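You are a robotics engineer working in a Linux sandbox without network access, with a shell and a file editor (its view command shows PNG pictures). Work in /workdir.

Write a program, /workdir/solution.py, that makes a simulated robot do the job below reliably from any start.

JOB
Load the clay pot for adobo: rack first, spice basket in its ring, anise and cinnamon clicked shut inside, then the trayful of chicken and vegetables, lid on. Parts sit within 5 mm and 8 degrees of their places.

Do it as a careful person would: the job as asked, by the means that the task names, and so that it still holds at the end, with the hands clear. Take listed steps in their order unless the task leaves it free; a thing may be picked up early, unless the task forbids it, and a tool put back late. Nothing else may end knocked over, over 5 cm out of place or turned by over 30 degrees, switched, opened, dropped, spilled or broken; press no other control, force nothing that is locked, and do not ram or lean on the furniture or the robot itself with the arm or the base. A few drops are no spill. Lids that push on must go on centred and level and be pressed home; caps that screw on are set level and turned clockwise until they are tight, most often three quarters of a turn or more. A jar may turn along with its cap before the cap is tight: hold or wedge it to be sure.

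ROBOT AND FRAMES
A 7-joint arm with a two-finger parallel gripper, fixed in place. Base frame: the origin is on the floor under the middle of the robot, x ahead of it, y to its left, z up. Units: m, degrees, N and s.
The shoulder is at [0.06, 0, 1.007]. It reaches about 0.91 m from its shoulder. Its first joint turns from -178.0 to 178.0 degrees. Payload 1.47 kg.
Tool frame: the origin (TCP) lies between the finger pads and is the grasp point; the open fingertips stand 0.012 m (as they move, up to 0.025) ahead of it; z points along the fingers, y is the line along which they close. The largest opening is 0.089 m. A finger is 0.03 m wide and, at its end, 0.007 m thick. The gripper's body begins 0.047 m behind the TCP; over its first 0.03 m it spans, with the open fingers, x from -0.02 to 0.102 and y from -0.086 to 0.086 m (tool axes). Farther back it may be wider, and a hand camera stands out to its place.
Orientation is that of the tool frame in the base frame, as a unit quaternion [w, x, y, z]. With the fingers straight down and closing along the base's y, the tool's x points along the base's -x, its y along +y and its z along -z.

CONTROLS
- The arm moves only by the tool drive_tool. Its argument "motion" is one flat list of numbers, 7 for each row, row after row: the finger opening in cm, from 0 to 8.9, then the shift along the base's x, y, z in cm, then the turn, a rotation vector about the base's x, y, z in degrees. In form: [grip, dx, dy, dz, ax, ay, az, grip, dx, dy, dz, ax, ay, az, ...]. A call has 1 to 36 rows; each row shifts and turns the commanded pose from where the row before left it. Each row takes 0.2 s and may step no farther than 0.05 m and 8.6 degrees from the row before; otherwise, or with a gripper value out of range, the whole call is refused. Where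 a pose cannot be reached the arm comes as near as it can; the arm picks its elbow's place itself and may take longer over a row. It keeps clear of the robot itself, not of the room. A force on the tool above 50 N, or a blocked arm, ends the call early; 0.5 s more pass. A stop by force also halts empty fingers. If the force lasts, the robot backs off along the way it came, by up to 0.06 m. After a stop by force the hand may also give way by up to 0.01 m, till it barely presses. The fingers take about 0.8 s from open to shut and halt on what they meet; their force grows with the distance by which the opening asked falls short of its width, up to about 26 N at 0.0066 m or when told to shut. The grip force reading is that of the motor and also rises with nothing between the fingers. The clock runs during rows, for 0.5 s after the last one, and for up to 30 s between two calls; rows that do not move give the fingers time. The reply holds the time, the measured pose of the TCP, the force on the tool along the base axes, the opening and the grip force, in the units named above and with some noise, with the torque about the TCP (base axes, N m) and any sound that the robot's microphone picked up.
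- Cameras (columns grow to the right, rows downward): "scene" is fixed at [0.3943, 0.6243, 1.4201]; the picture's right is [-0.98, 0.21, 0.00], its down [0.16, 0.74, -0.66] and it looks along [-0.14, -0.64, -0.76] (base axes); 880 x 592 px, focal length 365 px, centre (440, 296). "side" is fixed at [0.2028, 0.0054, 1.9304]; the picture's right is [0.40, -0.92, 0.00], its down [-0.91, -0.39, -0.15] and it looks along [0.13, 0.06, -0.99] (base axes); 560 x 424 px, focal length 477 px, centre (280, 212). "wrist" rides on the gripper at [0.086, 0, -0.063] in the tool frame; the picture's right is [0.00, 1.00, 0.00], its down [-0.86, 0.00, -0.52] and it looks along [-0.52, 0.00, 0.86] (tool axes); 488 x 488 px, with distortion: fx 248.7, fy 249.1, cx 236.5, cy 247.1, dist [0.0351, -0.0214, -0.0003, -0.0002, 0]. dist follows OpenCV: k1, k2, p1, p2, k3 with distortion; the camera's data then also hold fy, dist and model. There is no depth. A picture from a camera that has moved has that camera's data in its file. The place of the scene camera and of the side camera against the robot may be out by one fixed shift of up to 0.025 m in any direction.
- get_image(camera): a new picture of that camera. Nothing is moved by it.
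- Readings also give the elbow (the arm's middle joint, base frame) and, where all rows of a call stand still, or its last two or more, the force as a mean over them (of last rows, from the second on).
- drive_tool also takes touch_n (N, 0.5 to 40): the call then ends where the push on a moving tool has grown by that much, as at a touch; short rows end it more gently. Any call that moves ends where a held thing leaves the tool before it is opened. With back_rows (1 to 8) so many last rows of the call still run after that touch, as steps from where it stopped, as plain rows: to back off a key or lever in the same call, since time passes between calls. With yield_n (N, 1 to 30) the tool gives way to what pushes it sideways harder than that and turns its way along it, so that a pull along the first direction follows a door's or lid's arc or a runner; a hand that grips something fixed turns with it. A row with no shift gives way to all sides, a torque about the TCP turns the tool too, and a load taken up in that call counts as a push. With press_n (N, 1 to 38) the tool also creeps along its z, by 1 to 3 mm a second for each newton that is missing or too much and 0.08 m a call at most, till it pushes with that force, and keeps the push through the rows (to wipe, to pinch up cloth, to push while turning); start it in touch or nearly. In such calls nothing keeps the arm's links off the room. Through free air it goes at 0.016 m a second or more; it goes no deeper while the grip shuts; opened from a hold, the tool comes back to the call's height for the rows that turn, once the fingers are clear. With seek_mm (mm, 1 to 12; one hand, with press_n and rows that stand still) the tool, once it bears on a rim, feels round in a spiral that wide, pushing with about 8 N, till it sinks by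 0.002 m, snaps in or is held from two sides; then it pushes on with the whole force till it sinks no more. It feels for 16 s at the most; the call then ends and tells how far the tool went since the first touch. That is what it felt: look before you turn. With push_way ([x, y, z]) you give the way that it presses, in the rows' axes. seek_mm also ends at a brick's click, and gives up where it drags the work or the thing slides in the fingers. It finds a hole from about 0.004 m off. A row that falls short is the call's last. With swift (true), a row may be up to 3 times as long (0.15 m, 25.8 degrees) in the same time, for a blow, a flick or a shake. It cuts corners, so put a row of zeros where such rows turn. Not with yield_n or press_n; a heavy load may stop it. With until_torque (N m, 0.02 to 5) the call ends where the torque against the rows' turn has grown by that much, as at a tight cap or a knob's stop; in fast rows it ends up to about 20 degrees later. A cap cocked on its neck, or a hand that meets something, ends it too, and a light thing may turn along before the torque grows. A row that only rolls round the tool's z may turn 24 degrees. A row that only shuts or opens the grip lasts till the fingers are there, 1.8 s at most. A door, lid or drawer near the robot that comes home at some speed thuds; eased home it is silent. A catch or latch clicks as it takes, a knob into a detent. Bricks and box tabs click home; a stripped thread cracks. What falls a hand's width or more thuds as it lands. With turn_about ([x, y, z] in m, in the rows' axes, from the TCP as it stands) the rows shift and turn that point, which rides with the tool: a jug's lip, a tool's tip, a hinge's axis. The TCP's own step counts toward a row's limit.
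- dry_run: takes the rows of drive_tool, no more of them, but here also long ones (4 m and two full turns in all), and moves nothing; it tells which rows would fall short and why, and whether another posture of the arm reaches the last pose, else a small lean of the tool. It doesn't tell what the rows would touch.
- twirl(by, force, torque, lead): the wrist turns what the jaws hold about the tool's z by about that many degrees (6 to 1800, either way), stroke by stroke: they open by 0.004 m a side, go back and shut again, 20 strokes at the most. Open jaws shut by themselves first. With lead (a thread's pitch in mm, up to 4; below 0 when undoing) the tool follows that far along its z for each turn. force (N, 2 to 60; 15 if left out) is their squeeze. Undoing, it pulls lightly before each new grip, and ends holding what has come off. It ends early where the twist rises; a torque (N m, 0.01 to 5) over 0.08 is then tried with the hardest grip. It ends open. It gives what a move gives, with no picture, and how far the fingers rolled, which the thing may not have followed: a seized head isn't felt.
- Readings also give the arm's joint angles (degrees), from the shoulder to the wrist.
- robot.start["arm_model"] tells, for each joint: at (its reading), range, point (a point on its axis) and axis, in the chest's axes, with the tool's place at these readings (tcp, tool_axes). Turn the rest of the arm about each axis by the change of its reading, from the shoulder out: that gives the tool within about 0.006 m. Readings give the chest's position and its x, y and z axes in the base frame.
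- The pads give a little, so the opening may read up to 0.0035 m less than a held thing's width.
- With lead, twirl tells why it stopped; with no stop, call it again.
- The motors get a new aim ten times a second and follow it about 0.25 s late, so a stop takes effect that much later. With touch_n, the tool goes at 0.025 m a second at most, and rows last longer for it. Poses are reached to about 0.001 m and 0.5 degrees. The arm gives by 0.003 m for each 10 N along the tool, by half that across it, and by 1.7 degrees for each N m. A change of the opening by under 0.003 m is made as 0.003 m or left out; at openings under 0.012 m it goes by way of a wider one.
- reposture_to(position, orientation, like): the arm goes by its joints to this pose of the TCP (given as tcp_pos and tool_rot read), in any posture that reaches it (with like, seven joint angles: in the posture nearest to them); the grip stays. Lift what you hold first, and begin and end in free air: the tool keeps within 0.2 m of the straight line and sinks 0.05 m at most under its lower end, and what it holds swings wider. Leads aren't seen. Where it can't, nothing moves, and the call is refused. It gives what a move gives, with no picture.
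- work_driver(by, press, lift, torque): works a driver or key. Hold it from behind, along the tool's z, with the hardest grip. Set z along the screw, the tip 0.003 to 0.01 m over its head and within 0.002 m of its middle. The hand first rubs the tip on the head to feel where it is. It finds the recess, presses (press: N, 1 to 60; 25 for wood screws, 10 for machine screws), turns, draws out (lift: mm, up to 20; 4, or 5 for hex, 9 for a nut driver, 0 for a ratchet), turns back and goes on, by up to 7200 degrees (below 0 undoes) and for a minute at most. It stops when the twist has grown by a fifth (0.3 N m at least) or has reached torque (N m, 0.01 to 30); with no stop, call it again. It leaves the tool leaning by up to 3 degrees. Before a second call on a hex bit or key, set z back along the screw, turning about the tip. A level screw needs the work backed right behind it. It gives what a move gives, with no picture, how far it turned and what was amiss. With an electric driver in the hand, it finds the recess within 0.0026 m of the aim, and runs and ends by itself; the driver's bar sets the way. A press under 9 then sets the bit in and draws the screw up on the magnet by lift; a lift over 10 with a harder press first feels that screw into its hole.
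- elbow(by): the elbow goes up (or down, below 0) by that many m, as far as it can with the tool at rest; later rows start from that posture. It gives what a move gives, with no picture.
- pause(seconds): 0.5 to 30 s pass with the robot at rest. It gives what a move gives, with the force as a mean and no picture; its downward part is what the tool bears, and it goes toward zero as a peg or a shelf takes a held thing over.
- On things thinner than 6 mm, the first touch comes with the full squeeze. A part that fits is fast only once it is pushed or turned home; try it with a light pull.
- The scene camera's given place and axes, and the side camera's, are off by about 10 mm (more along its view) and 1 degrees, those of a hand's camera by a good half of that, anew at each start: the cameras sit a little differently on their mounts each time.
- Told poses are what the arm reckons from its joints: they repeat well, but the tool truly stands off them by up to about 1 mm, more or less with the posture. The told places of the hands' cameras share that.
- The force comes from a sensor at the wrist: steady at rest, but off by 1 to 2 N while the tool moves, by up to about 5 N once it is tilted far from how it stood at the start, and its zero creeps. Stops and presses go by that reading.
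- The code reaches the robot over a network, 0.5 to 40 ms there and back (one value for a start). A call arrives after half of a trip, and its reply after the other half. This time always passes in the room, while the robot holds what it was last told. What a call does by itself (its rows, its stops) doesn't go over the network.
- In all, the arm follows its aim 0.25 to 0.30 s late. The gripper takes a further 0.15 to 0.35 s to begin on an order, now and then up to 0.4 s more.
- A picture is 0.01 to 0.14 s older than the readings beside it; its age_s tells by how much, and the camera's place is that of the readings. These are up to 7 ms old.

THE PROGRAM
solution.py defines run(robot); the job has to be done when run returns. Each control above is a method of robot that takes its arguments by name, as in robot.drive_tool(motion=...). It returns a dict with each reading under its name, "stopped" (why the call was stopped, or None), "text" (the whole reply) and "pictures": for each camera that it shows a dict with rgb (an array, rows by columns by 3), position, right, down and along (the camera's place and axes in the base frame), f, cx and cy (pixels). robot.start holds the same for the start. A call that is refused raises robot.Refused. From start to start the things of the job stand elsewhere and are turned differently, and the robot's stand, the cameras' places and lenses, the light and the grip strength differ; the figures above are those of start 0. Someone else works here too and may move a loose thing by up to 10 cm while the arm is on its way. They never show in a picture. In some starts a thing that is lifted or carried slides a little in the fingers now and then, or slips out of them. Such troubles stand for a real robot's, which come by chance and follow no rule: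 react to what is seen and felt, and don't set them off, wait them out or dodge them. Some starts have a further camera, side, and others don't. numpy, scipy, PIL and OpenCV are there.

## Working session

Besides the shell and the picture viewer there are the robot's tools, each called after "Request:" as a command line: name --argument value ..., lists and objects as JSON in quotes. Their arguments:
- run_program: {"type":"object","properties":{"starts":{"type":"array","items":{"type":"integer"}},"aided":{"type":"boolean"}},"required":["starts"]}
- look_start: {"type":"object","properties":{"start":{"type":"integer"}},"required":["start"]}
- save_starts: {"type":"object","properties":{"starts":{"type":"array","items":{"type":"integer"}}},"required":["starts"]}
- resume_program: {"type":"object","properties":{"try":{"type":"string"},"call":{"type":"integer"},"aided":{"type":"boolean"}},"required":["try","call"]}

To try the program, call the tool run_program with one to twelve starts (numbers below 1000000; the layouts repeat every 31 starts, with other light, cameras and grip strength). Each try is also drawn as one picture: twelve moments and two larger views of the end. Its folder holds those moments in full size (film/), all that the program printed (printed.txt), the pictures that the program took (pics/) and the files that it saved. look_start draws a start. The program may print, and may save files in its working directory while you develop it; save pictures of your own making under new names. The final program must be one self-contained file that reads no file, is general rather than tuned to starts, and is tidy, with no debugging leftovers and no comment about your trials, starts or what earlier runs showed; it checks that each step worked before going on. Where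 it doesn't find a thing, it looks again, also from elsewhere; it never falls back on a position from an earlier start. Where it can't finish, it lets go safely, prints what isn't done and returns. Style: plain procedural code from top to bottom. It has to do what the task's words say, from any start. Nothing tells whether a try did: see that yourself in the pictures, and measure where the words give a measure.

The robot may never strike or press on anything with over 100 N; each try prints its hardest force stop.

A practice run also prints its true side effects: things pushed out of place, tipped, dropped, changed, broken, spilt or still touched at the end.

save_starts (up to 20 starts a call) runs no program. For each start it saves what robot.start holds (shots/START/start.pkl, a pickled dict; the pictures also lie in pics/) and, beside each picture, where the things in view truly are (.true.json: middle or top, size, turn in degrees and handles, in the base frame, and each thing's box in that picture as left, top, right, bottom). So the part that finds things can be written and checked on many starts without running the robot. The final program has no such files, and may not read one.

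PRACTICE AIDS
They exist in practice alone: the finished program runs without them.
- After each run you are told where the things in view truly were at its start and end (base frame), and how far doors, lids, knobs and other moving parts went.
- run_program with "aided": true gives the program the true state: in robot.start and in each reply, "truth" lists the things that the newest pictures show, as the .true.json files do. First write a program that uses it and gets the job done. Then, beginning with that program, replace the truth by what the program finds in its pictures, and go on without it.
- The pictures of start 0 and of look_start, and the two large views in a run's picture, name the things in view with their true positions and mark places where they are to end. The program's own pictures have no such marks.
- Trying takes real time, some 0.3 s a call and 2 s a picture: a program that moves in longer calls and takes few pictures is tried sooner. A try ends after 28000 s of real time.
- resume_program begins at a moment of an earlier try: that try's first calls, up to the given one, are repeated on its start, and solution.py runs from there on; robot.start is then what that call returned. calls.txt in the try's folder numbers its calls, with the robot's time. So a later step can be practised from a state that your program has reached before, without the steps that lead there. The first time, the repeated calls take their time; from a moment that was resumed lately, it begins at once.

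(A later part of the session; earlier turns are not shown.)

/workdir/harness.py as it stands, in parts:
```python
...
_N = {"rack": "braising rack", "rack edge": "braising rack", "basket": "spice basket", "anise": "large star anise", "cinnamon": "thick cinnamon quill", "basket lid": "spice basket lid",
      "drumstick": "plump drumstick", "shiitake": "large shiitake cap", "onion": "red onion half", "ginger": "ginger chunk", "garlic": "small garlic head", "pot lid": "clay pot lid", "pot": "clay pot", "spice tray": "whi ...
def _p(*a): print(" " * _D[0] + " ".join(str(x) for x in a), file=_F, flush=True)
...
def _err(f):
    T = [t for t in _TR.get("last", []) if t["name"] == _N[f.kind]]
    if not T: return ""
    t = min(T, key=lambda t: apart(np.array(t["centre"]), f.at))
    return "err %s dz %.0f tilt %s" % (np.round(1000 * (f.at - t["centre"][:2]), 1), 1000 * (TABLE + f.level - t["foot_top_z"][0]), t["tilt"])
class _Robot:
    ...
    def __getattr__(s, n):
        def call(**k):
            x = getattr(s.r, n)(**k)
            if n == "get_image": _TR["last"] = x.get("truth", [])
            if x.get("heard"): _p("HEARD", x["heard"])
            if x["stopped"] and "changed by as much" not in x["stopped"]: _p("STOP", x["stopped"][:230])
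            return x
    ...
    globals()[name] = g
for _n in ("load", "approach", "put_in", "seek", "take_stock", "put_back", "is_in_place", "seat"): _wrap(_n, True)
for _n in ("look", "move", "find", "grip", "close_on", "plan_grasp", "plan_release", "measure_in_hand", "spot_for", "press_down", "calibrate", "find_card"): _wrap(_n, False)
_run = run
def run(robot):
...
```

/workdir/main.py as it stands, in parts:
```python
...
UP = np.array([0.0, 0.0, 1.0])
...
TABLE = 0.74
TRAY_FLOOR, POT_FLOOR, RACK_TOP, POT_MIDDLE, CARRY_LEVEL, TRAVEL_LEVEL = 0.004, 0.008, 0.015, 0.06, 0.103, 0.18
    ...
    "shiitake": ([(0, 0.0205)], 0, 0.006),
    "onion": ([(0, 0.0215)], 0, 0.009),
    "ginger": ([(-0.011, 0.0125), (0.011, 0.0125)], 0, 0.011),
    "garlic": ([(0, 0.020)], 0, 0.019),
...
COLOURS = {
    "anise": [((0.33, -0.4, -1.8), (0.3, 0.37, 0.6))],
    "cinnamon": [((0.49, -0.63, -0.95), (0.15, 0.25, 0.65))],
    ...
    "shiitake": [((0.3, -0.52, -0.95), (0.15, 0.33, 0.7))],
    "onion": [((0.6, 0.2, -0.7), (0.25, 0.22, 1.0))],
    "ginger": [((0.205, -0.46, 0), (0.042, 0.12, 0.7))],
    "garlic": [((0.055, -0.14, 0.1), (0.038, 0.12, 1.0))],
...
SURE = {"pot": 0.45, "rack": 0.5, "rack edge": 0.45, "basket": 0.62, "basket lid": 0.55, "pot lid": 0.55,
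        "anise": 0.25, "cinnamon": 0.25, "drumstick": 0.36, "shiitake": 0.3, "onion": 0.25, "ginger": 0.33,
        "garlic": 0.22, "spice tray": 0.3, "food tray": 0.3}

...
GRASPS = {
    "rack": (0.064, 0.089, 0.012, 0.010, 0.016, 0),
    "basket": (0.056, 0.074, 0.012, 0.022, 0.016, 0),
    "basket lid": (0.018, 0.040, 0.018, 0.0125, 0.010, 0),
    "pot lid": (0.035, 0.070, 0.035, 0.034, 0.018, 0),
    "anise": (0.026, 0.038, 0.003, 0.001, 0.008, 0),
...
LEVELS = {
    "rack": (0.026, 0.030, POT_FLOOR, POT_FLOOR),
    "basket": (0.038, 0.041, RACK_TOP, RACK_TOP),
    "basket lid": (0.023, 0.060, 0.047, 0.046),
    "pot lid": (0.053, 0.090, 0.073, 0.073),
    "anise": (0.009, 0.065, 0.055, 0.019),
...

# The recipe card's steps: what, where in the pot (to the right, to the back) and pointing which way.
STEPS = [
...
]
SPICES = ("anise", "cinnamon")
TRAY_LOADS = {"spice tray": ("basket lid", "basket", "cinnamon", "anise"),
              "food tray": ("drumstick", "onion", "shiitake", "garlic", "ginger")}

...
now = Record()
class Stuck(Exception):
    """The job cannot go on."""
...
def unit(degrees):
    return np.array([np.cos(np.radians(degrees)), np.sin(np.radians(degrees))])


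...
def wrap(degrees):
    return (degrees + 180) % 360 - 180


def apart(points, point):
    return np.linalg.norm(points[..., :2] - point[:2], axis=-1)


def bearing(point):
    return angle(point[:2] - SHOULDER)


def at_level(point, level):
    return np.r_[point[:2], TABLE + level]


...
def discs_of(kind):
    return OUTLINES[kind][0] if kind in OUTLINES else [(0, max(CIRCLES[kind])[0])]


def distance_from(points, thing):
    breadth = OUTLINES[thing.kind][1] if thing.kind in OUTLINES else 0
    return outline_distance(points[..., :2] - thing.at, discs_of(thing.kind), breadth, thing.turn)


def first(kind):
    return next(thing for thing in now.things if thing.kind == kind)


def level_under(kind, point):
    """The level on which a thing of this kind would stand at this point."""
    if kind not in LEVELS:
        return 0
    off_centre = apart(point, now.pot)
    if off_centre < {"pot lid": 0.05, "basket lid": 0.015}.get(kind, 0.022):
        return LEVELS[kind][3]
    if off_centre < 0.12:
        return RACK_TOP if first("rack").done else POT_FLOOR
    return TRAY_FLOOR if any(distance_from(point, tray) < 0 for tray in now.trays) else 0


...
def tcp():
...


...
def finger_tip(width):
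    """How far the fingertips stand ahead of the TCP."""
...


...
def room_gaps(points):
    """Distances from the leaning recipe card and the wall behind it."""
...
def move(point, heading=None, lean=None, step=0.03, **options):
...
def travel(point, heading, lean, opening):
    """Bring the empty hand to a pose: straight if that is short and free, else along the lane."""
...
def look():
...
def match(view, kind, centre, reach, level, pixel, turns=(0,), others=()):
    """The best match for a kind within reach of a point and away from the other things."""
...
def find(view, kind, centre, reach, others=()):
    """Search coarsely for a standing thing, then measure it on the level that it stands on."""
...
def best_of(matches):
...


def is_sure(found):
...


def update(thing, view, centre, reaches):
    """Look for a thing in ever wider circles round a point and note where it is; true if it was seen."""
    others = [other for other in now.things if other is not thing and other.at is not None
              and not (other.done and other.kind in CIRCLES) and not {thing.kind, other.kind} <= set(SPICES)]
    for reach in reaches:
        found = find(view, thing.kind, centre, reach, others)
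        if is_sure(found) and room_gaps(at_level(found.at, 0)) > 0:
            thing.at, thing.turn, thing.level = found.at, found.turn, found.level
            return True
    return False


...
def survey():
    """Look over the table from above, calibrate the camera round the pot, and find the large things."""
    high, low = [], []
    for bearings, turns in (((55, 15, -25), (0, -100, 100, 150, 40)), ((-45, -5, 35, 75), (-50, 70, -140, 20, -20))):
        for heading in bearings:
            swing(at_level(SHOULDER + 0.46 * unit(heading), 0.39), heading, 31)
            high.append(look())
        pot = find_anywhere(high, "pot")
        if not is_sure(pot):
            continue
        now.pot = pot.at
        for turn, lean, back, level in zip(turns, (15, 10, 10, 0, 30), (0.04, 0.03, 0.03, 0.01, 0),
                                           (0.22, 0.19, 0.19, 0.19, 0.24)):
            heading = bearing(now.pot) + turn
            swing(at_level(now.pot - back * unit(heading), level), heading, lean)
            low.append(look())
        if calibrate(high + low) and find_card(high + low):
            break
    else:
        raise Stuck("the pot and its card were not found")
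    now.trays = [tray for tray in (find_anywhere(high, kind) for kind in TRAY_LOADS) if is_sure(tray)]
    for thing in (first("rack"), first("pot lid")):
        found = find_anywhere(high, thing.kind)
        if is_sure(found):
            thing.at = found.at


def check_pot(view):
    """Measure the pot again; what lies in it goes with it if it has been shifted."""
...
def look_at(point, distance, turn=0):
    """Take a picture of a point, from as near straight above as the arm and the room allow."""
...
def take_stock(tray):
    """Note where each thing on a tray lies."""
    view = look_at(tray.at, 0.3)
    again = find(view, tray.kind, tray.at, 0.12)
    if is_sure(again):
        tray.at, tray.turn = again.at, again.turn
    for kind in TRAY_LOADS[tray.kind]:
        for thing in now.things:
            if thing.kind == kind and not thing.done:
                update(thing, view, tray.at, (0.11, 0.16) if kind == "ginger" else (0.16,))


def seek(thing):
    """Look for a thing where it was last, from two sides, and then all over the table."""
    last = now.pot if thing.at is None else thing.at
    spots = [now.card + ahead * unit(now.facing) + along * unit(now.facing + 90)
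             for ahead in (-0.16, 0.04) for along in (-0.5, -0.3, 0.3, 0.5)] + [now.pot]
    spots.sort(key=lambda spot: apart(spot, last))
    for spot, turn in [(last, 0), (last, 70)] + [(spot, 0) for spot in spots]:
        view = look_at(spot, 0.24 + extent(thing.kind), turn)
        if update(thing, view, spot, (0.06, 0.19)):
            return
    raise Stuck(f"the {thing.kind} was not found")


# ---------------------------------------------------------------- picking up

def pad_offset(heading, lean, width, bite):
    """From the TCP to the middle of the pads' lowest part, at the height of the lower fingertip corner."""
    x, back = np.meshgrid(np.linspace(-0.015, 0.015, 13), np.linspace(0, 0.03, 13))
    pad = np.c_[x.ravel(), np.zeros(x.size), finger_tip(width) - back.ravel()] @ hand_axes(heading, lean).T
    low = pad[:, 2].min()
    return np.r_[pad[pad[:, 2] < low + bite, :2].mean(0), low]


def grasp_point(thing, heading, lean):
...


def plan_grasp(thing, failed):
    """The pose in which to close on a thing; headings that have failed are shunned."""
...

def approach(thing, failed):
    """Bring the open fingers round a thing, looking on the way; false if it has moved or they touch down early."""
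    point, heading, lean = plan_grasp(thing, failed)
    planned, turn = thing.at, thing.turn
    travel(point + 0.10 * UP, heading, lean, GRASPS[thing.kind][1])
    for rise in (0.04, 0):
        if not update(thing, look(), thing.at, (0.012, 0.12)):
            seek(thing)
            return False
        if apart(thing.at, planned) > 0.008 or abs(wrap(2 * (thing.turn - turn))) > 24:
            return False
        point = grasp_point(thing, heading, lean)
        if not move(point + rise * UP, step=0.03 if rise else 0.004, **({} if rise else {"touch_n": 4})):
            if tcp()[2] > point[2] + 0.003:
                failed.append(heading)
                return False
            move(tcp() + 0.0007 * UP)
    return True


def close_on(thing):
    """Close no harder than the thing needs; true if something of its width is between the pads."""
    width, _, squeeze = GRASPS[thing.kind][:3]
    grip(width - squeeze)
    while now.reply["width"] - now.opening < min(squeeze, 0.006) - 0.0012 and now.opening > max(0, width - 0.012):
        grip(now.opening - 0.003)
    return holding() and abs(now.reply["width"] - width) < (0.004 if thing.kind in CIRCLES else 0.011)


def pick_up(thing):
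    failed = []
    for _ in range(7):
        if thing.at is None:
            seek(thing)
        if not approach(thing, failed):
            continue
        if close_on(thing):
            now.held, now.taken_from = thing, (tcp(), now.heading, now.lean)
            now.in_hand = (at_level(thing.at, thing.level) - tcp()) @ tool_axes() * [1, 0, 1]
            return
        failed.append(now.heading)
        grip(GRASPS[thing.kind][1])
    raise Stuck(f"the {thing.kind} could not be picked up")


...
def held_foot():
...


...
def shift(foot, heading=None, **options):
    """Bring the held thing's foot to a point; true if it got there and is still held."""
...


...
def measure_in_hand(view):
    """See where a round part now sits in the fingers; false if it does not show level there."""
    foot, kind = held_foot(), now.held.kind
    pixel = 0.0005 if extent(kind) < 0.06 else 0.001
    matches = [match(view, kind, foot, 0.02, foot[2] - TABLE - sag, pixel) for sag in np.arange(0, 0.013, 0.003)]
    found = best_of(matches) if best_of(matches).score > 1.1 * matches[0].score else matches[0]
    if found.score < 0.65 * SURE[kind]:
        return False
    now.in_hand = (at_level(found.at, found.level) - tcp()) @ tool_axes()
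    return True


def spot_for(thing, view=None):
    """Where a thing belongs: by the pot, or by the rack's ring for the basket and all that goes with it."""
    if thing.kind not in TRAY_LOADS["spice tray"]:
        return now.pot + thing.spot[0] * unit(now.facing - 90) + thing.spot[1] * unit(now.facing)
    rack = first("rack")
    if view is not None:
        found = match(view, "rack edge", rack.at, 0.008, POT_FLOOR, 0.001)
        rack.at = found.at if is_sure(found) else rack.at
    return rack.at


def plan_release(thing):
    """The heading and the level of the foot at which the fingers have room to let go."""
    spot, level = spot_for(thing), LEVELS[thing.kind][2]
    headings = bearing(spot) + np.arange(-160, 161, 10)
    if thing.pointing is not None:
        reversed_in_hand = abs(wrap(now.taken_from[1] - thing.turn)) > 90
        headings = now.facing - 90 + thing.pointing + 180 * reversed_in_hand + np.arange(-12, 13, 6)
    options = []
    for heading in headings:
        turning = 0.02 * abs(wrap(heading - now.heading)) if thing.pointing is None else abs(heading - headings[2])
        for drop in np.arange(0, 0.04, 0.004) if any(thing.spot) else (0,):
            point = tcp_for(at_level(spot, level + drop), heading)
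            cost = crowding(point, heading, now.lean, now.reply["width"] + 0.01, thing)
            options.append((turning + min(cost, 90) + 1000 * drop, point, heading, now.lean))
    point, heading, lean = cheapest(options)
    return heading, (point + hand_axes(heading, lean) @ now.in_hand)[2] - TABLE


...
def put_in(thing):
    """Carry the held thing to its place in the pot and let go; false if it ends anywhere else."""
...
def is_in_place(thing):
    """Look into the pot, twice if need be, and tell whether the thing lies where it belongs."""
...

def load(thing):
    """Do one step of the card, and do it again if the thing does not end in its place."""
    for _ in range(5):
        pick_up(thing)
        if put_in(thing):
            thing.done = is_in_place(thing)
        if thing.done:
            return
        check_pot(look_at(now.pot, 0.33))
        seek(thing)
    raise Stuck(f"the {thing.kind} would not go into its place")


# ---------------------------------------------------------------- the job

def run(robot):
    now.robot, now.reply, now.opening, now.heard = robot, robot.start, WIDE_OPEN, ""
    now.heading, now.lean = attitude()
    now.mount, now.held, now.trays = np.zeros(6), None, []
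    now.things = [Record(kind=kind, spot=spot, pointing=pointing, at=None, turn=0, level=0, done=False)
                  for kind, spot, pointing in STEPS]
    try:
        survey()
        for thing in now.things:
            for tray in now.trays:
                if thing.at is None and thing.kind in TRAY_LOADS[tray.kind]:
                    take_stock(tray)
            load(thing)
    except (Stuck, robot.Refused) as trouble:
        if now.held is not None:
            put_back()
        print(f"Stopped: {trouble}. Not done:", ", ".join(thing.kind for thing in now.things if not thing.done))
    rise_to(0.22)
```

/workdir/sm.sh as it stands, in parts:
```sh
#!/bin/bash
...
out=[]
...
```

```bash
cd /workdir && python3 --version && python3 - <<'EOF'
s=open('main.py').read()
def rep(a,b,n=1):
    global s
    assert s.count(a)>=1, a
    s=s.replace(a,b)
rep('''    "onion": ([(0, 0.0215)], 0, 0.009),
''','''    "upturned shiitake": ([(0, 0.0205)], 0, 0.015),
    "onion": ([(0, 0.0215)], 0, 0.009),
    "upturned onion": ([(0, 0.023)], 0, 0.023),
''')
rep('''    "anise": [((0.33, -0.4, -1.8), (0.3, 0.37, 0.6))],''','''    "anise": [((0.33, -0.4, -1.8), (0.3, 0.37, 0.6)), ((0.45, -0.35, -2.4), (0.25, 0.25, 0.55))],''')
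rep('''    "onion": [((0.6, 0.2, -0.7), (0.25, 0.22, 1.0))],
''','''    "upturned shiitake": [((0.15, -0.3, 0), (0.05, 0.1, 0.7))],
    "onion": [((0.6, 0.2, -0.7), (0.25, 0.22, 1.0))],
    "upturned onion": [((0.065, 0.05, 0.1), (0.032, 0.06, 0.7))],
''')
rep('''"garlic": 0.22, "spice tray": 0.3, "food tray": 0.3}''','''"garlic": 0.22, "upturned shiitake": 0.35, "upturned onion": 0.35, "spice tray": 0.3, "food tray": 0.3}''')
a=s.index("# The recipe card's steps"); b=s.index('SPICES = ("anise"')
s=s[:a]+'''# The recipe card's steps: what, how far from the pot's middle, and how far round from its back.
STEPS = [
    ("rack", 0, 0),
    ("basket", 0, 0),
    ("anise", 0, 0),
    ("cinnamon", 0, 0),
    ("basket lid", 0, 0),
    ("drumstick", 0.062, 7),
    ("drumstick", 0.062, 171),
    ("shiitake", 0.071, -50),
    ("shiitake", 0.071, -124),
    ("onion", 0.069, 111),
    ("ginger", 0.071, 72),
    ("garlic", 0.071, -87),
    ("pot lid", 0, 0),
]
'''+s[b:]
rep('''SPICES = ("anise", "cinnamon")
TRAY_LOADS = {"spice tray": ("basket lid", "basket", "cinnamon", "anise"),
              "food tray": ("drumstick", "onion", "shiitake", "garlic", "ginger")}''','''SPICES = ("cinnamon", "anise")
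FOOD = ("drumstick", "onion", "shiitake", "garlic", "ginger")
TRAY_LOADS = {"spice tray": ("basket lid", "basket", *SPICES), "food tray": FOOD}''')
rep('''    if kind not in LEVELS:
        return 0
''','''    kind = kind.replace("upturned ", "")
    if kind not in LEVELS:
        return 0
''')
rep('''    if off_centre < {"pot lid": 0.05, "basket lid": 0.015}.get(kind, 0.022):
        return LEVELS[kind][3]''','''    if off_centre < {"pot lid": 0.05, "basket lid": 0.015}.get(kind, 0.022):
        return LEVELS[kind][3]''')
rep('''        found = find(view, thing.kind, centre, reach, others)
        if is_sure(found) and room_gaps(at_level(found.at, 0)) > 0:
            thing.at, thing.turn, thing.level = found.at, found.turn, found.level
            return True
    return False
''','''        for kind in (thing.kind, "upturned " + thing.kind):
            found = find(view, kind, centre, reach, others) if kind in SURE else None
            if found and is_sure(found) and room_gaps(at_level(found.at, 0)) > 0:
                thing.at, thing.turn, thing.level = found.at, found.turn, found.level
                return True
    return False
''')
rep('''    for kind in TRAY_LOADS[tray.kind]:
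        for thing in now.things:
            if thing.kind == kind and not thing.done:
                update(thing, view, tray.at, (0.11, 0.16) if kind == "ginger" else (0.16,))


def seek(thing):
    """Look for a thing where it was last, from two sides, and then all over the table."""
    last = now.pot if thing.at is None else thing.at
''','''    stock = [thing for kind in TRAY_LOADS[tray.kind] for thing in now.things if thing.kind == kind and not thing.done]
    for thing in stock:
        thing.at = None
    for thing in stock:
        update(thing, view, tray.at, (0.11, 0.16) if thing.kind == "ginger" else (0.16,))


def seek(thing, last):
    """Look for a thing where it was last, from two sides, and then all over the table."""
''')
rep('''    raise Stuck(f"the {thing.kind} was not found")
''','''    raise Stuck(f"the {thing.kind} was not found")


def relocate(thing):
    """Find a thing that is not where it was expected; its whole tray may have been shifted."""
    last, thing.at = now.pot if thing.at is None else thing.at, None
    for tray in now.trays:
        if thing.kind in TRAY_LOADS[tray.kind]:
            take_stock(tray)
    if thing.at is None:
        seek(thing, last)
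''')
rep('''        if not update(thing, look(), thing.at, (0.012, 0.12)):
            seek(thing)
            return False''','''        if not update(thing, look(), thing.at, (0.015,)):
            relocate(thing)
            return False''')
rep('''        if thing.at is None:
            seek(thing)
        if not approach''','''        if not approach''')
rep('''    matches = [match(view, kind, foot, 0.02, foot[2] - TABLE - sag, pixel) for sag in np.arange(0, 0.013, 0.003)]
    found = best_of(matches) if best_of(matches).score > 1.1 * matches[0].score else matches[0]
''','''    matches = [match(view, kind, foot, 0.02, foot[2] - TABLE - sag, pixel) for sag in np.arange(-0.002, 0.012, 0.001)]
    found = max(matches, key=lambda found: found.score - 10 * abs(TABLE + found.level - foot[2]))
''')
rep('''        return now.pot + thing.spot[0] * unit(now.facing - 90) + thing.spot[1] * unit(now.facing)
''','''        return now.pot + thing.radius * unit(now.facing + thing.round)
''')
rep('''def plan_release(thing):
    """The heading and the level of the foot at which the fingers have room to let go."""
    spot, level = spot_for(thing), LEVELS[thing.kind][2]
    headings = bearing(spot) + np.arange(-160, 161, 10)
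    if thing.pointing is not None:
        reversed_in_hand = abs(wrap(now.taken_from[1] - thing.turn)) > 90
        headings = now.facing - 90 + thing.pointing + 180 * reversed_in_hand + np.arange(-12, 13, 6)
    options = []
    for heading in headings:
        turning = 0.02 * abs(wrap(heading - now.heading)) if thing.pointing is None else abs(heading - headings[2])
        for drop in np.arange(0, 0.04, 0.004) if any(thing.spot) else (0,):
''','''def choose_spot(piece):
    """Move a piece's place round the pot as far as it takes to lie clear of what is in there."""
    loaded = [other for other in now.things if other.done and other.kind in FOOD]

    def cost(turn):
        way = now.facing + piece.round + turn
        discs = [(now.pot + piece.radius * unit(way) + place * unit(way + 90), radius)
                 for place, radius in discs_of(piece.kind)]
        return 0.0002 * abs(turn) ** 0.8 + sum(
            max(0, *(radius - distance_from(centre, other) for centre, radius in discs)) for other in loaded)

    piece.round += min(range(-180, 180, 3), key=cost)


def plan_release(thing):
    """The heading and the level of the foot at which the fingers have room to let go."""
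    if thing.kind in FOOD:
        choose_spot(thing)
    spot, level = spot_for(thing), LEVELS[thing.kind][2]
    headings = [(heading, 0.02 * abs(wrap(heading - now.heading))) for heading in bearing(spot) + np.arange(-160, 161, 10)]
    if thing.kind == "drumstick":
        along_wall = now.facing + thing.round + 90 + 180 * (abs(wrap(now.taken_from[1] - thing.turn)) > 90)
        headings = [(along_wall + skew, abs(skew)) for skew in range(-36, 37, 6)]
    options = []
    for heading, turning in headings:
        for drop in np.arange(0, 0.04, 0.004) if thing.kind in FOOD else (0,):
''')
a=s.index("def load(thing):"); b=s.index("# ---------------------------------------------------------------- the job")
s=s[:a]+'''def lies_loose_in_place(thing):
    """Whether a piece that has just been found lies on the rack, or a spice in the basket."""
    if thing.kind in SPICES:
        return apart(thing.at, first("basket").at) < 0.02
    return thing.kind in FOOD and apart(thing.at, now.pot) < 0.1


def load(thing):
    """Do one step of the card, and do it again if the thing does not end in its place."""
    if thing.at is None:
        relocate(thing)
    for _ in range(5):
        if lies_loose_in_place(thing):
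            return
        pick_up(thing)
        if put_in(thing) and is_in_place(thing):
            return
        check_pot(look_at(now.pot, 0.33))
        seek(thing, thing.at)
    raise Stuck(f"the {thing.kind} would not go into its place")


'''+s[b:]
rep('''Record(kind=kind, spot=spot, pointing=pointing, at=None, turn=0, level=0, done=False)
                  for kind, spot, pointing in STEPS]''','''Record(kind=kind, radius=radius, round=degrees, at=None, turn=0, level=0, done=False)
                  for kind, radius, degrees in STEPS]''')
rep('''            for tray in now.trays:
                if thing.at is None and thing.kind in TRAY_LOADS[tray.kind]:
                    take_stock(tray)
            load(thing)
''','''            load(thing)
            thing.done = True
''')
rep('''        if is_sure(found):
            thing.at = found.at
''','''        if is_sure(found):
            thing.at = found.at
    for tray in now.trays:
        take_stock(tray)
''')
open('main.py','w').write(s)

h=open('harness.py').read()
h=h.replace('''"pot": "clay pot",''','''"pot": "clay pot", "upturned onion": "red onion half", "upturned shiitake": "large shiitake cap",''')
h=h.replace('''            x = getattr(s.r, n)(**k)
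''','''            if n == "drive_tool" and _TR.get("drop") and len(k["motion"]) >= 7 * 8:
                _TR["drop"] = False; m = k["motion"]; cut = 7 * max(1, int(_RNG.uniform(0.05, 1.0) * (len(m) // 7 - 2)))
                x = s.r.drive_tool(motion=m[:cut] + [min(8.9, m[0] + 2.5), 0, 0, 0, 0, 0, 0] * 4 + [m[0], 0, 0, 0, 0, 0, 0] * 5)
                x = dict(x); x["stopped"] = "INJECTED DROP at %s" % x["tcp_pos"]
            else: x = getattr(s.r, n)(**k)
''')
h=h.replace('''_run = run''','''_RNG = np.random.default_rng(); _carry = carry
def carry(spot, heading):
    k = now.held.kind
    if k in _DROP and not getattr(now.held, "dropped", 0) and _RNG.random() < _DROP[k]:
        now.held.dropped = 1
        if not shift(at_level(held_foot(), CARRY_LEVEL)): return False
        _TR["drop"] = True
    try: return _carry(spot, heading)
    finally: _TR["drop"] = False
_run = run''')
h=h.replace('"load", "approach",','"load", "relocate", "approach",')
h=h.replace('''_N[f.kind]]
    if not T''','''_N[f.kind]]
    if not T''')
open('harness.py','w').write(h)
EOF
cat > mk.sh <<'EOF'
#!/bin/bash
( cat main.py; echo "_DROP = ${1:-{\}}"; cat harness.py ) > solution.py; python3 -m py_compile solution.py
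EOF
chmod +x mk.sh; ./mk.sh '{"anise":1,"cinnamon":1,"drumstick":1,"shiitake":1,"onion":1,"ginger":1,"garlic":1}'; grep -n "^_DROP" solution.py
```

```text
Python 3.13.15
1036:_DROP = {"anise":1,"cinnamon":1,"drumstick":1,"shiitake":1,"onion":1,"ginger":1,"garlic":1}
```

Request:
run_program --starts '[12,13,14]' --aided true

```text
start 12: the program ran to its end; ended at 448 s after 288 calls; force stops 0; side effects: none; picture: runs/014_start12/film.png
truly, at the start (base frame, m): clay pot middle [0.389, 0.269, 0.781], turned -45.0 degrees; braising rack middle [0.86, 0.121, 0.753], turned 133.0 degrees; spice basket middle [0.324, 0.628, 0.763], turned 135.0 degrees; clay pot lid middle [0.585, 0.01, 0.767], turned 129.0 degrees; large star anise middle [0.181, 0.715, 0.748], turned -35.0 degrees; thick cinnamon quill middle [0.235, 0.766, 0.749], turned 134.0 degrees; plump drumstick middle [0.183, 0.414, 0.762], turned 11.0 degrees; plump drumstick middle [0.132, 0.467, 0.762], turned 18.0 degrees; large shiitake cap middle [0.056, 0.482, 0.755], turned -42.0 degrees; large shiitake cap middle [0.022, 0.542, 0.755], turned 28.0 degrees; small garlic head middle [0.106, 0.536, 0.763], turned -42.0 degrees; ginger chunk middle [0.224, 0.519, 0.753], turned -13.0 degrees; red onion half middle [0.097, 0.609, 0.756], turned -12.0 degrees; spice basket lid middle [0.26, 0.691, 0.755], turned 135.0 degrees; leaflet middle [0.553, 0.433, 0.873], turned -45.0 degrees
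truly, at the end (base frame, m): clay pot middle [0.389, 0.269, 0.781], turned -45.0 degrees; braising rack middle [0.389, 0.269, 0.761], turned 123.0 degrees; spice basket middle [0.389, 0.269, 0.774], turned 137.0 degrees; clay pot lid middle [0.585, 0.01, 0.767], turned 129.0 degrees; large star anise middle [0.337, 0.329, 0.759], turned -20.0 degrees; thick cinnamon quill middle [0.235, 0.767, 0.749], turned -63.0 degrees; plump drumstick middle [0.183, 0.414, 0.762], turned 11.0 degrees; plump drumstick middle [0.132, 0.467, 0.762], turned 18.0 degrees; large shiitake cap middle [0.056, 0.482, 0.755], turned -42.0 degrees; large shiitake cap middle [0.022, 0.542, 0.755], turned 28.0 degrees; small garlic head middle [0.106, 0.536, 0.763], turned -42.0 degrees; ginger chunk middle [0.224, 0.519, 0.753], turned -13.0 degrees; red onion half middle [0.097, 0.609, 0.756], turned -12.0 degrees; spice basket lid middle [0.26, 0.691, 0.755], turned 135.0 degrees; white tray middle [0.27, 0.681, 0.747], turned -45.0 degrees; yellow tray middle [0.127, 0.501, 0.747], turned -42.0 degrees
Stopped: the anise was not found. Not done: anise, cinnamon, basket lid, drumstick, drumstick, shiitake, shiitake, onion, ginger, garlic, pot lid

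start 13: the program ran to its end; ended at 645 s after 395 calls; force stops 0; side effects: none; picture: runs/014_start13/film.png
truly, at the start (base frame, m): clay pot middle [0.411, -0.049, 0.781], turned -90.0 degrees; braising rack middle [0.646, -0.361, 0.753], turned 90.0 degrees; spice basket middle [0.641, 0.247, 0.763], turned 90.0 degrees; clay pot lid middle [0.394, -0.377, 0.767], turned 171.0 degrees; large star anise middle [0.603, 0.41, 0.748], turned -80.0 degrees; thick cinnamon quill middle [0.677, 0.408, 0.749], turned 89.0 degrees; plump drumstick middle [0.385, 0.167, 0.762], turned -37.0 degrees; plump drumstick middle [0.391, 0.24, 0.762], turned -30.0 degrees; large shiitake cap middle [0.351, 0.306, 0.755], turned -90.0 degrees; large shiitake cap middle [0.373, 0.372, 0.755], turned -20.0 degrees; small garlic head middle [0.425, 0.306, 0.763], turned -90.0 degrees; ginger chunk middle [0.491, 0.206, 0.753], turned -61.0 degrees; red onion half middle [0.474, 0.361, 0.756], turned -60.0 degrees; spice basket lid middle [0.641, 0.337, 0.755], turned 90.0 degrees; leaflet middle [0.647, -0.035, 0.873], turned -90.0 degrees
truly, at the end (base frame, m): clay pot middle [0.411, -0.049, 0.781], turned -90.0 degrees; braising rack middle [0.413, -0.048, 0.761], turned 94.0 degrees; spice basket middle [0.413, -0.049, 0.774], turned 90.0 degrees; clay pot lid middle [0.394, -0.377, 0.767], turned 171.0 degrees; large star anise middle [0.414, -0.048, 0.763], turned -54.0 degrees; thick cinnamon quill middle [0.411, -0.052, 0.773], turned -22.0 degrees; plump drumstick middle [0.433, 0.01, 0.791], turned -75.0 degrees; plump drumstick middle [0.367, 0.009, 0.792], turned 135.0 degrees; large shiitake cap middle [0.352, 0.307, 0.755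], turned -90.0 degrees; large shiitake cap middle [0.377, 0.043, 0.775], turned -160.0 degrees; small garlic head middle [0.425, 0.306, 0.763], turned -90.0 degrees; ginger chunk middle [0.491, 0.206, 0.753], turned -61.0 degrees; red onion half middle [0.474, 0.361, 0.756], turned -60.0 degrees; spice basket lid middle [0.413, -0.049, 0.798], turned 93.0 degrees
Stopped: the shiitake was not found. Not done: shiitake, shiitake, onion, ginger, garlic, pot lid

start 14: the program ran to its end; ended at 371 s after 233 calls; force stops 0; side effects: none; picture: runs/014_start14/film.png
truly, at the start (base frame, m): clay pot middle [0.389, 0.269, 0.781], turned -45.0 degrees; braising rack middle [0.851, 0.129, 0.753], turned 134.0 degrees; spice basket middle [0.348, 0.632, 0.763], turned 141.0 degrees; clay pot lid middle [0.594, 0.038, 0.767], turned 133.0 degrees; large star anise middle [0.198, 0.706, 0.748], turned -29.0 degrees; thick cinnamon quill middle [0.247, 0.762, 0.749], turned 139.0 degrees; plump drumstick middle [0.21, 0.407, 0.762], turned 14.0 degrees; plump drumstick middle [0.157, 0.457, 0.762], turned 21.0 degrees; large shiitake cap middle [0.08, 0.468, 0.755], turned -39.0 degrees; large shiitake cap middle [0.044, 0.526, 0.755], turned 31.0 degrees; small garlic head middle [0.127, 0.525, 0.763], turned -39.0 degrees; ginger chunk middle [0.246, 0.513, 0.753], turned -10.0 degrees; red onion half middle [0.115, 0.597, 0.756], turned -9.0 degrees; spice basket lid middle [0.279, 0.689, 0.755], turned 141.0 degrees; leaflet middle [0.553, 0.433, 0.873], turned -45.0 degrees
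truly, at the end (base frame, m): clay pot middle [0.389, 0.269, 0.781], turned -45.0 degrees; braising rack middle [0.389, 0.273, 0.761], turned 124.0 degrees; spice basket middle [0.389, 0.274, 0.774], turned 145.0 degrees; clay pot lid middle [0.594, 0.038, 0.767], turned 133.0 degrees; large star anise middle [0.29, 0.382, 0.812], turned -7.0 degrees; thick cinnamon quill middle [0.25, 0.759, 0.749], turned -58.0 degrees; plump drumstick middle [0.21, 0.407, 0.762], turned 14.0 degrees; plump drumstick middle [0.157, 0.457, 0.762], turned 21.0 degrees; large shiitake cap middle [0.08, 0.468, 0.755], turned -39.0 degrees; large shiitake cap middle [0.044, 0.526, 0.755], turned 31.0 degrees; small garlic head middle [0.127, 0.525, 0.763], turned -39.0 degrees; ginger chunk middle [0.246, 0.513, 0.753], turned -10.0 degrees; red onion half middle [0.115, 0.597, 0.756], turned -9.0 degrees; spice basket lid middle [0.283, 0.686, 0.755], turned 141.0 degrees
Stopped: the anise was not found. Not done: anise, cinnamon, basket lid, drumstick, drumstick, shiitake, shiitake, onion, ginger, garlic, pot lid
```

```bash
cd /workdir && ./sm.sh 014_start{12,13,14}; sed -n '/^LOAD <rack/,/^LOAD <cinn/p' runs/014_start14/notes.txt | grep -E "find.*(rack|pot|basket |anise)|HELD|in_hand|spot|seat|SEAT|touch_n|grip|plan" | grep -v "0.16 <" | cut -c1-150 | head -48; grep -A12 "SEEK" runs/014_start12/notes.txt | grep find | head -8
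```

```text
== 014_start12
mount [ 2.8  5.4  4.5 -0.6  0.7  0.4] True err [ 0.5 -0.5] dz 0 tilt 0; card True [0.4841 0.3591] 45.5 [177.2643; |rack |basket |anise STOP INJECTED DROP at [0.3331, 0.3334, 0.8695]; => put_in False; MOVED large star anise [0.181, 0.715, 0.748] [0.337, 0.329, 0.759]; SEEK <anise [0.3326 0.3341]> [0.3326 0.3341]; SEEK <anise None> [0.4773 0.1868]; => approach False; SEEK <anise None> [0.4365 0.1522]; => approach False; SEEK <anise None> [0.3851 0.1441]; => approach False; SEEK <anise None> [0.4776 0.1868]; => approach False; SEEK <anise None> [0.4359 0.1512]; cpu 43;
Stopped: the anise was not found. Not done: anise, cinnamon, basket lid, drumstick, drumstick, shiitake, shiitake, onion, ginger, garlic, pot lid
== 014_start13
mount [-5.9 -2.  -3.9  0.2 -0.7  0.1] True err [-0.5  0.5] dz 0 tilt 0; card True [ 0.5478 -0.0345] 0.0 [153.387; |rack |basket |anise STOP INJECTED DROP at [0.5517, 0.4107, 0.869]; => put_in False; MOVED large star anise [0.603, 0.41, 0.748] [0.553, 0.409, 0.744]; SEEK <anise [0.5518 0.4114]> [0.5518 0.4114]; => approach False; => approach False; => approach False; => approach False; => approach False; => approach False; |cinnamon HEARD thud; STOP INJECTED DROP at [0.6465, 0.4093, 0.873]; => put_in False; MOVED thick cinnamon quill [0.679, 0.409, 0.749] [0.646, 0.417, 0.749]; SEEK <cinnamon [0.6507 0.4086] 171> [0.6507 0.4086]; => approach False; |basket lid HEARD snap; press (18,) {} t: 427.7 foot 0.0438 []; |drumstick STOP INJECTED DROP at [0.4266, -0.0058, 0.8715]; => put_in False; SEEK <drumstick [0.4368 0.0215] -1> [0.4368 0.0215]; |drumstick STOP INJECTED DROP at [0.3553, 0.0412, 0.872]; => put_in False; SEEK <drumstick [0.3614 0.012 ] 5> [0.3614 0.012 ]; |shiitake STOP INJECTED DROP at [0.4253, 0.0371, 0.8681]; => put_in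 False; SEEK <shiitake [0.4253 0.0375]> [0.4253 0.0375]; cpu 48;
Stopped: the shiitake was not found. Not done: shiitake, shiitake, onion, ginger, garlic, pot lid
== 014_start14
mount [-2.7  3.3 -3.8  0.3  0.3 -0.7] True err [1.1 1. ] dz 0 tilt 0; card True [0.4873 0.3631] 45.5 [162.9445; |rack |basket |anise STOP INJECTED DROP at [0.2931, 0.3848, 0.8708]; => put_in False; MOVED large star anise [0.198, 0.706, 0.748] [0.29, 0.382, 0.812]; SEEK <anise [0.2934 0.3852]> [0.2934 0.3852]; => approach False; => approach False; => approach False; SEEK <anise None> [0.2782 0.292 ]; => approach False; SEEK <anise None> [0.2877 0.2274]; => approach False; SEEK <anise None> [0.3175 0.1914]; cpu 37;
Stopped: the anise was not found. Not done: anise, cinnamon, basket lid, drumstick, drumstick, shiitake, shiitake, onion, ginger, garlic, pot lid
  => plan_grasp <rack [0.8549 0.1305]> () ([0.8522 0.13   0.7736],9.322,21)
  find view10 0.015 <rack [0.8529 0.1294] s0.85> err [1.9 0.4] dz 0 tilt 0
  find view11 0.015 <rack [0.8531 0.1289] s0.82> err [ 2.1 -0.1] dz 0 tilt 0
  move [0.8505 0.1285 0.7736] {'step': 0.004, 'touch_n': 4} off [1.1 0.5 0.7] F [0.1, 0.6, 0.3] w 0.0888 [10 74 -1 38  2 47 -1] 76.6 
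 => grip 0.052 0.064
  => plan_release <rack [0.8531 0.1289]> (-0.7207,0.008)
  view12 HELD off [-1.  0. -1.] tilt 0
  spot [0.3901 0.27  ] err [1.1 1. ] dz 0 tilt 0
  in_hand True [-11.5  -0.1  32.3] err [0.7 0.4] dz 1 tilt 0
  move [0.3892 0.2699 0.8043] -0.7207 21 {'touch_n': 5} off [ 0.3 -0.4  0.4] F [0.1, 0.6, -1.6] w 0.064 [ 25   4  14 147 -49  18  86] 95.1 
  view13 HELD off [-1. -0.  1.] tilt 0
  spot [0.3901 0.27  ] err [1.1 1. ] dz 0 tilt 0
  in_hand True [-11.6   0.2  32.3] err [ 1.2 -0.5] dz -1 tilt 0
  SEAT <rack [0.8531 0.1289]> [0.3901 0.27  ] 0.008
   move [0.3893 0.2702 0.7763] -0.7207 21 {'step': 0.002, 'touch_n': 4} off [-0.2  0.8  5.7] F [0.3, 0.5, -1.6] w 0.064 [ 26   9  12 146 -60  17  96] 
  => seat True foot 0.0077
  => grip 0.08 0.0796
  find view14 0.12 <pot [0.39 0.27] s0.79> err [1. 1.] dz 0 tilt 0
  spot [0.39 0.27] err [1. 1.] dz 0 tilt 0
  find view14 0.012 <rack [0.3898 0.272 ] s0.87> err [0.8 1. ] dz 0 tilt 0
  => plan_grasp <basket [0.3502 0.6349]> () ([0.3502 0.6349 0.7872],95.44,0)
  => grip 0.074 0.0736
  find view15 0.015 <basket [0.3502 0.6338] s0.92> err [2.2 1.8] dz 0 tilt 0
  find view16 0.015 <basket [0.3503 0.6329] s0.92> err [2.3 0.9] dz 0 tilt 0
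  move [0.3503 0.6329 0.7872] {'step': 0.004, 'touch_n': 4} off [-0.7 -0.1 -0.7] F [-0.2, 0.5, 0.1] w 0.0736 [ 64  59   2  57  -2  64 -29] 120.5 
 => grip 0.044 0.0559
  => plan_release <basket [0.3503 0.6329]> (99.51,0.015)
  view17 HELD off [-1. -1.  0.] tilt 0
  find view17 0.12 <pot [0.3906 0.2698] s0.73> err [1.6 0.8] dz 0 tilt 0
  spot [0.3903 0.2729] err [1.3 1.9] dz -8 tilt 0
  in_hand True [-1.3  0.7 43.7] err [ 1.8 -0.2] dz -1 tilt 0
  move [0.3894 0.2741 0.8247] 99.51 0 {'touch_n': 5} off [-0.1  0.1 -0.3] F [0.5, 0.9, -0.3] w 0.0559 [ 49   6 -10 136   1  38 -61] 137.6 
  view18 HELD off [ 0. -1.  1.] tilt 0
  spot [0.3904 0.2732] err [1.4 2.2] dz -8 tilt 0
  in_hand True [-1.2  0.9 43.7] err [1.5 0.1] dz -1 tilt 0
  SEAT <basket [0.3503 0.6329]> [0.3904 0.2732] 0.015
   move [0.3893 0.2743 0.7927] 99.51 0 {'step': 0.002, 'touch_n': 4} off [0.9 0.2 4.9] F [0.4, 0.6, 0.5] w 0.0559 [ 49  10  -9 137   2  33 -62] 143.2 
  => seat True foot 0.0139
  => grip 0.0719 0.072
  find view19 0.12 <pot [0.3904 0.2712] s0.85> err [1.4 2.2] dz 0 tilt 0
  spot [0.3908 0.2742] err [1.8 1.2] dz -8 tilt 0
  find view19 0.012 <basket [0.3913 0.2764] s0.81> err [2.3 2.4] dz 0 tilt 0
  => plan_grasp <anise [0.201  0.7082]> () ([0.2009 0.7082 0.7705],48.74,3)
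  => grip 0.038 0.0379
  find view20 0.015 <anise [0.1998 0.7081] s0.47> err [1.8 2.1] dz 0 tilt 0
  find view21 0.015 <anise [0.2002 0.7082] s0.45> err [2.2 2.2] dz 0 tilt 0
  move [0.2002 0.7081 0.7705] {'step': 0.004, 'touch_n': 4} off [-0.6  0.4  0.7] F [0.0, 0.2, 2.6] w 0.0379 [80 66 -1 47 -1 64 31] 163.7 
 => grip 0.023 0.0256
  find view23 0.06 <anise [0.3372 0.334 ] s0.21> err [0.2 5. ] dz 0 tilt 0
  find view23 0.19 <anise [0.3372 0.334 ] s0.21> err [0.2 5. ] dz 0 tilt 0
  find view24 0.06 <anise [0.3436 0.3278] s0.18> err [ 6.6 -1.2] dz 0 tilt 0
  find view24 0.19 <anise [0.3961 0.3036] s0.19> err [ 59.1 -25.4] dz 0 tilt 0
  find view25 0.06 <anise [0.3708 0.2555] s0.05> err [ 33.8 -73.5] dz 4 tilt 0
    find view31 0.06 <anise [0.4365 0.1522] s0.26> err [  99.5 -176.8] dz -15 tilt 0
  find view32 0.015 <anise [0.4177 0.1528] s0.19> err [  80.7 -176.2] dz 0 tilt 0
    find view34 0.06 <anise [0.3851 0.1441] s0.27> err [  48.1 -184.9] dz -15 tilt 0
```

```bash
cd /workdir && python3 - <<'EOF'
s=open('main.py').read()
def rep(a,b,n=1):
    global s
    assert s.count(a)>=1, a
    s=s.replace(a,b)
a=s.index("def approach(thing, failed):"); b=s.index("def close_on(thing):")
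s=s[:a]+'''def approach(thing, failed):
    """Bring the open fingers round a thing, looking on the way; false if it has moved or they touch down early."""
    width, opening = GRASPS[thing.kind][:2]
    point, heading, lean = plan_grasp(thing, failed)
    planned, turn = thing.at, thing.turn
    travel(point + 0.10 * UP, heading, lean, opening)
    for rise in (0.04, 0):
        if not update(thing, look(), thing.at, (0.015,)):
            relocate(thing)
            return False
        if apart(thing.at, planned) > 0.008 or abs(wrap(2 * (thing.turn - turn))) > 24:
            return False
        point, unloaded = grasp_point(thing, heading, lean), now.reply["force"][2]
        free = move(point + rise * UP, step=0.03 if rise else 0.004, **({} if rise else {"touch_n": 4}))
        if tcp()[2] > point[2] + rise + 0.003:
            failed.append(heading)
            return False
    push = now.reply["force"][2] - unloaded
    if push > 1 or not free:
        # The fingertips come forward as they close, and would drag what they stand on.
        move(tcp() + (0.0003 * push + finger_tip(width) - finger_tip(opening)) * UP)
    return True


'''+s[b:]
rep('''    return rack.at

''','''    return rack.at + (now.pot - rack.at) * min(0.5, 0.0012 / (apart(now.pot, rack.at) + 1e-9))

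''')
rep('''    """Where a thing belongs: by the pot, or by the rack's ring for the basket and all that goes with it."""''',
'''    """Where a thing belongs: by the pot, or by the rack's ring, which is nudged toward the pot's middle."""''')
open('main.py','w').write(s)
EOF
./mk.sh '{}'; grep -n "^_DROP" solution.py
```

```text
1040:_DROP = {}
```

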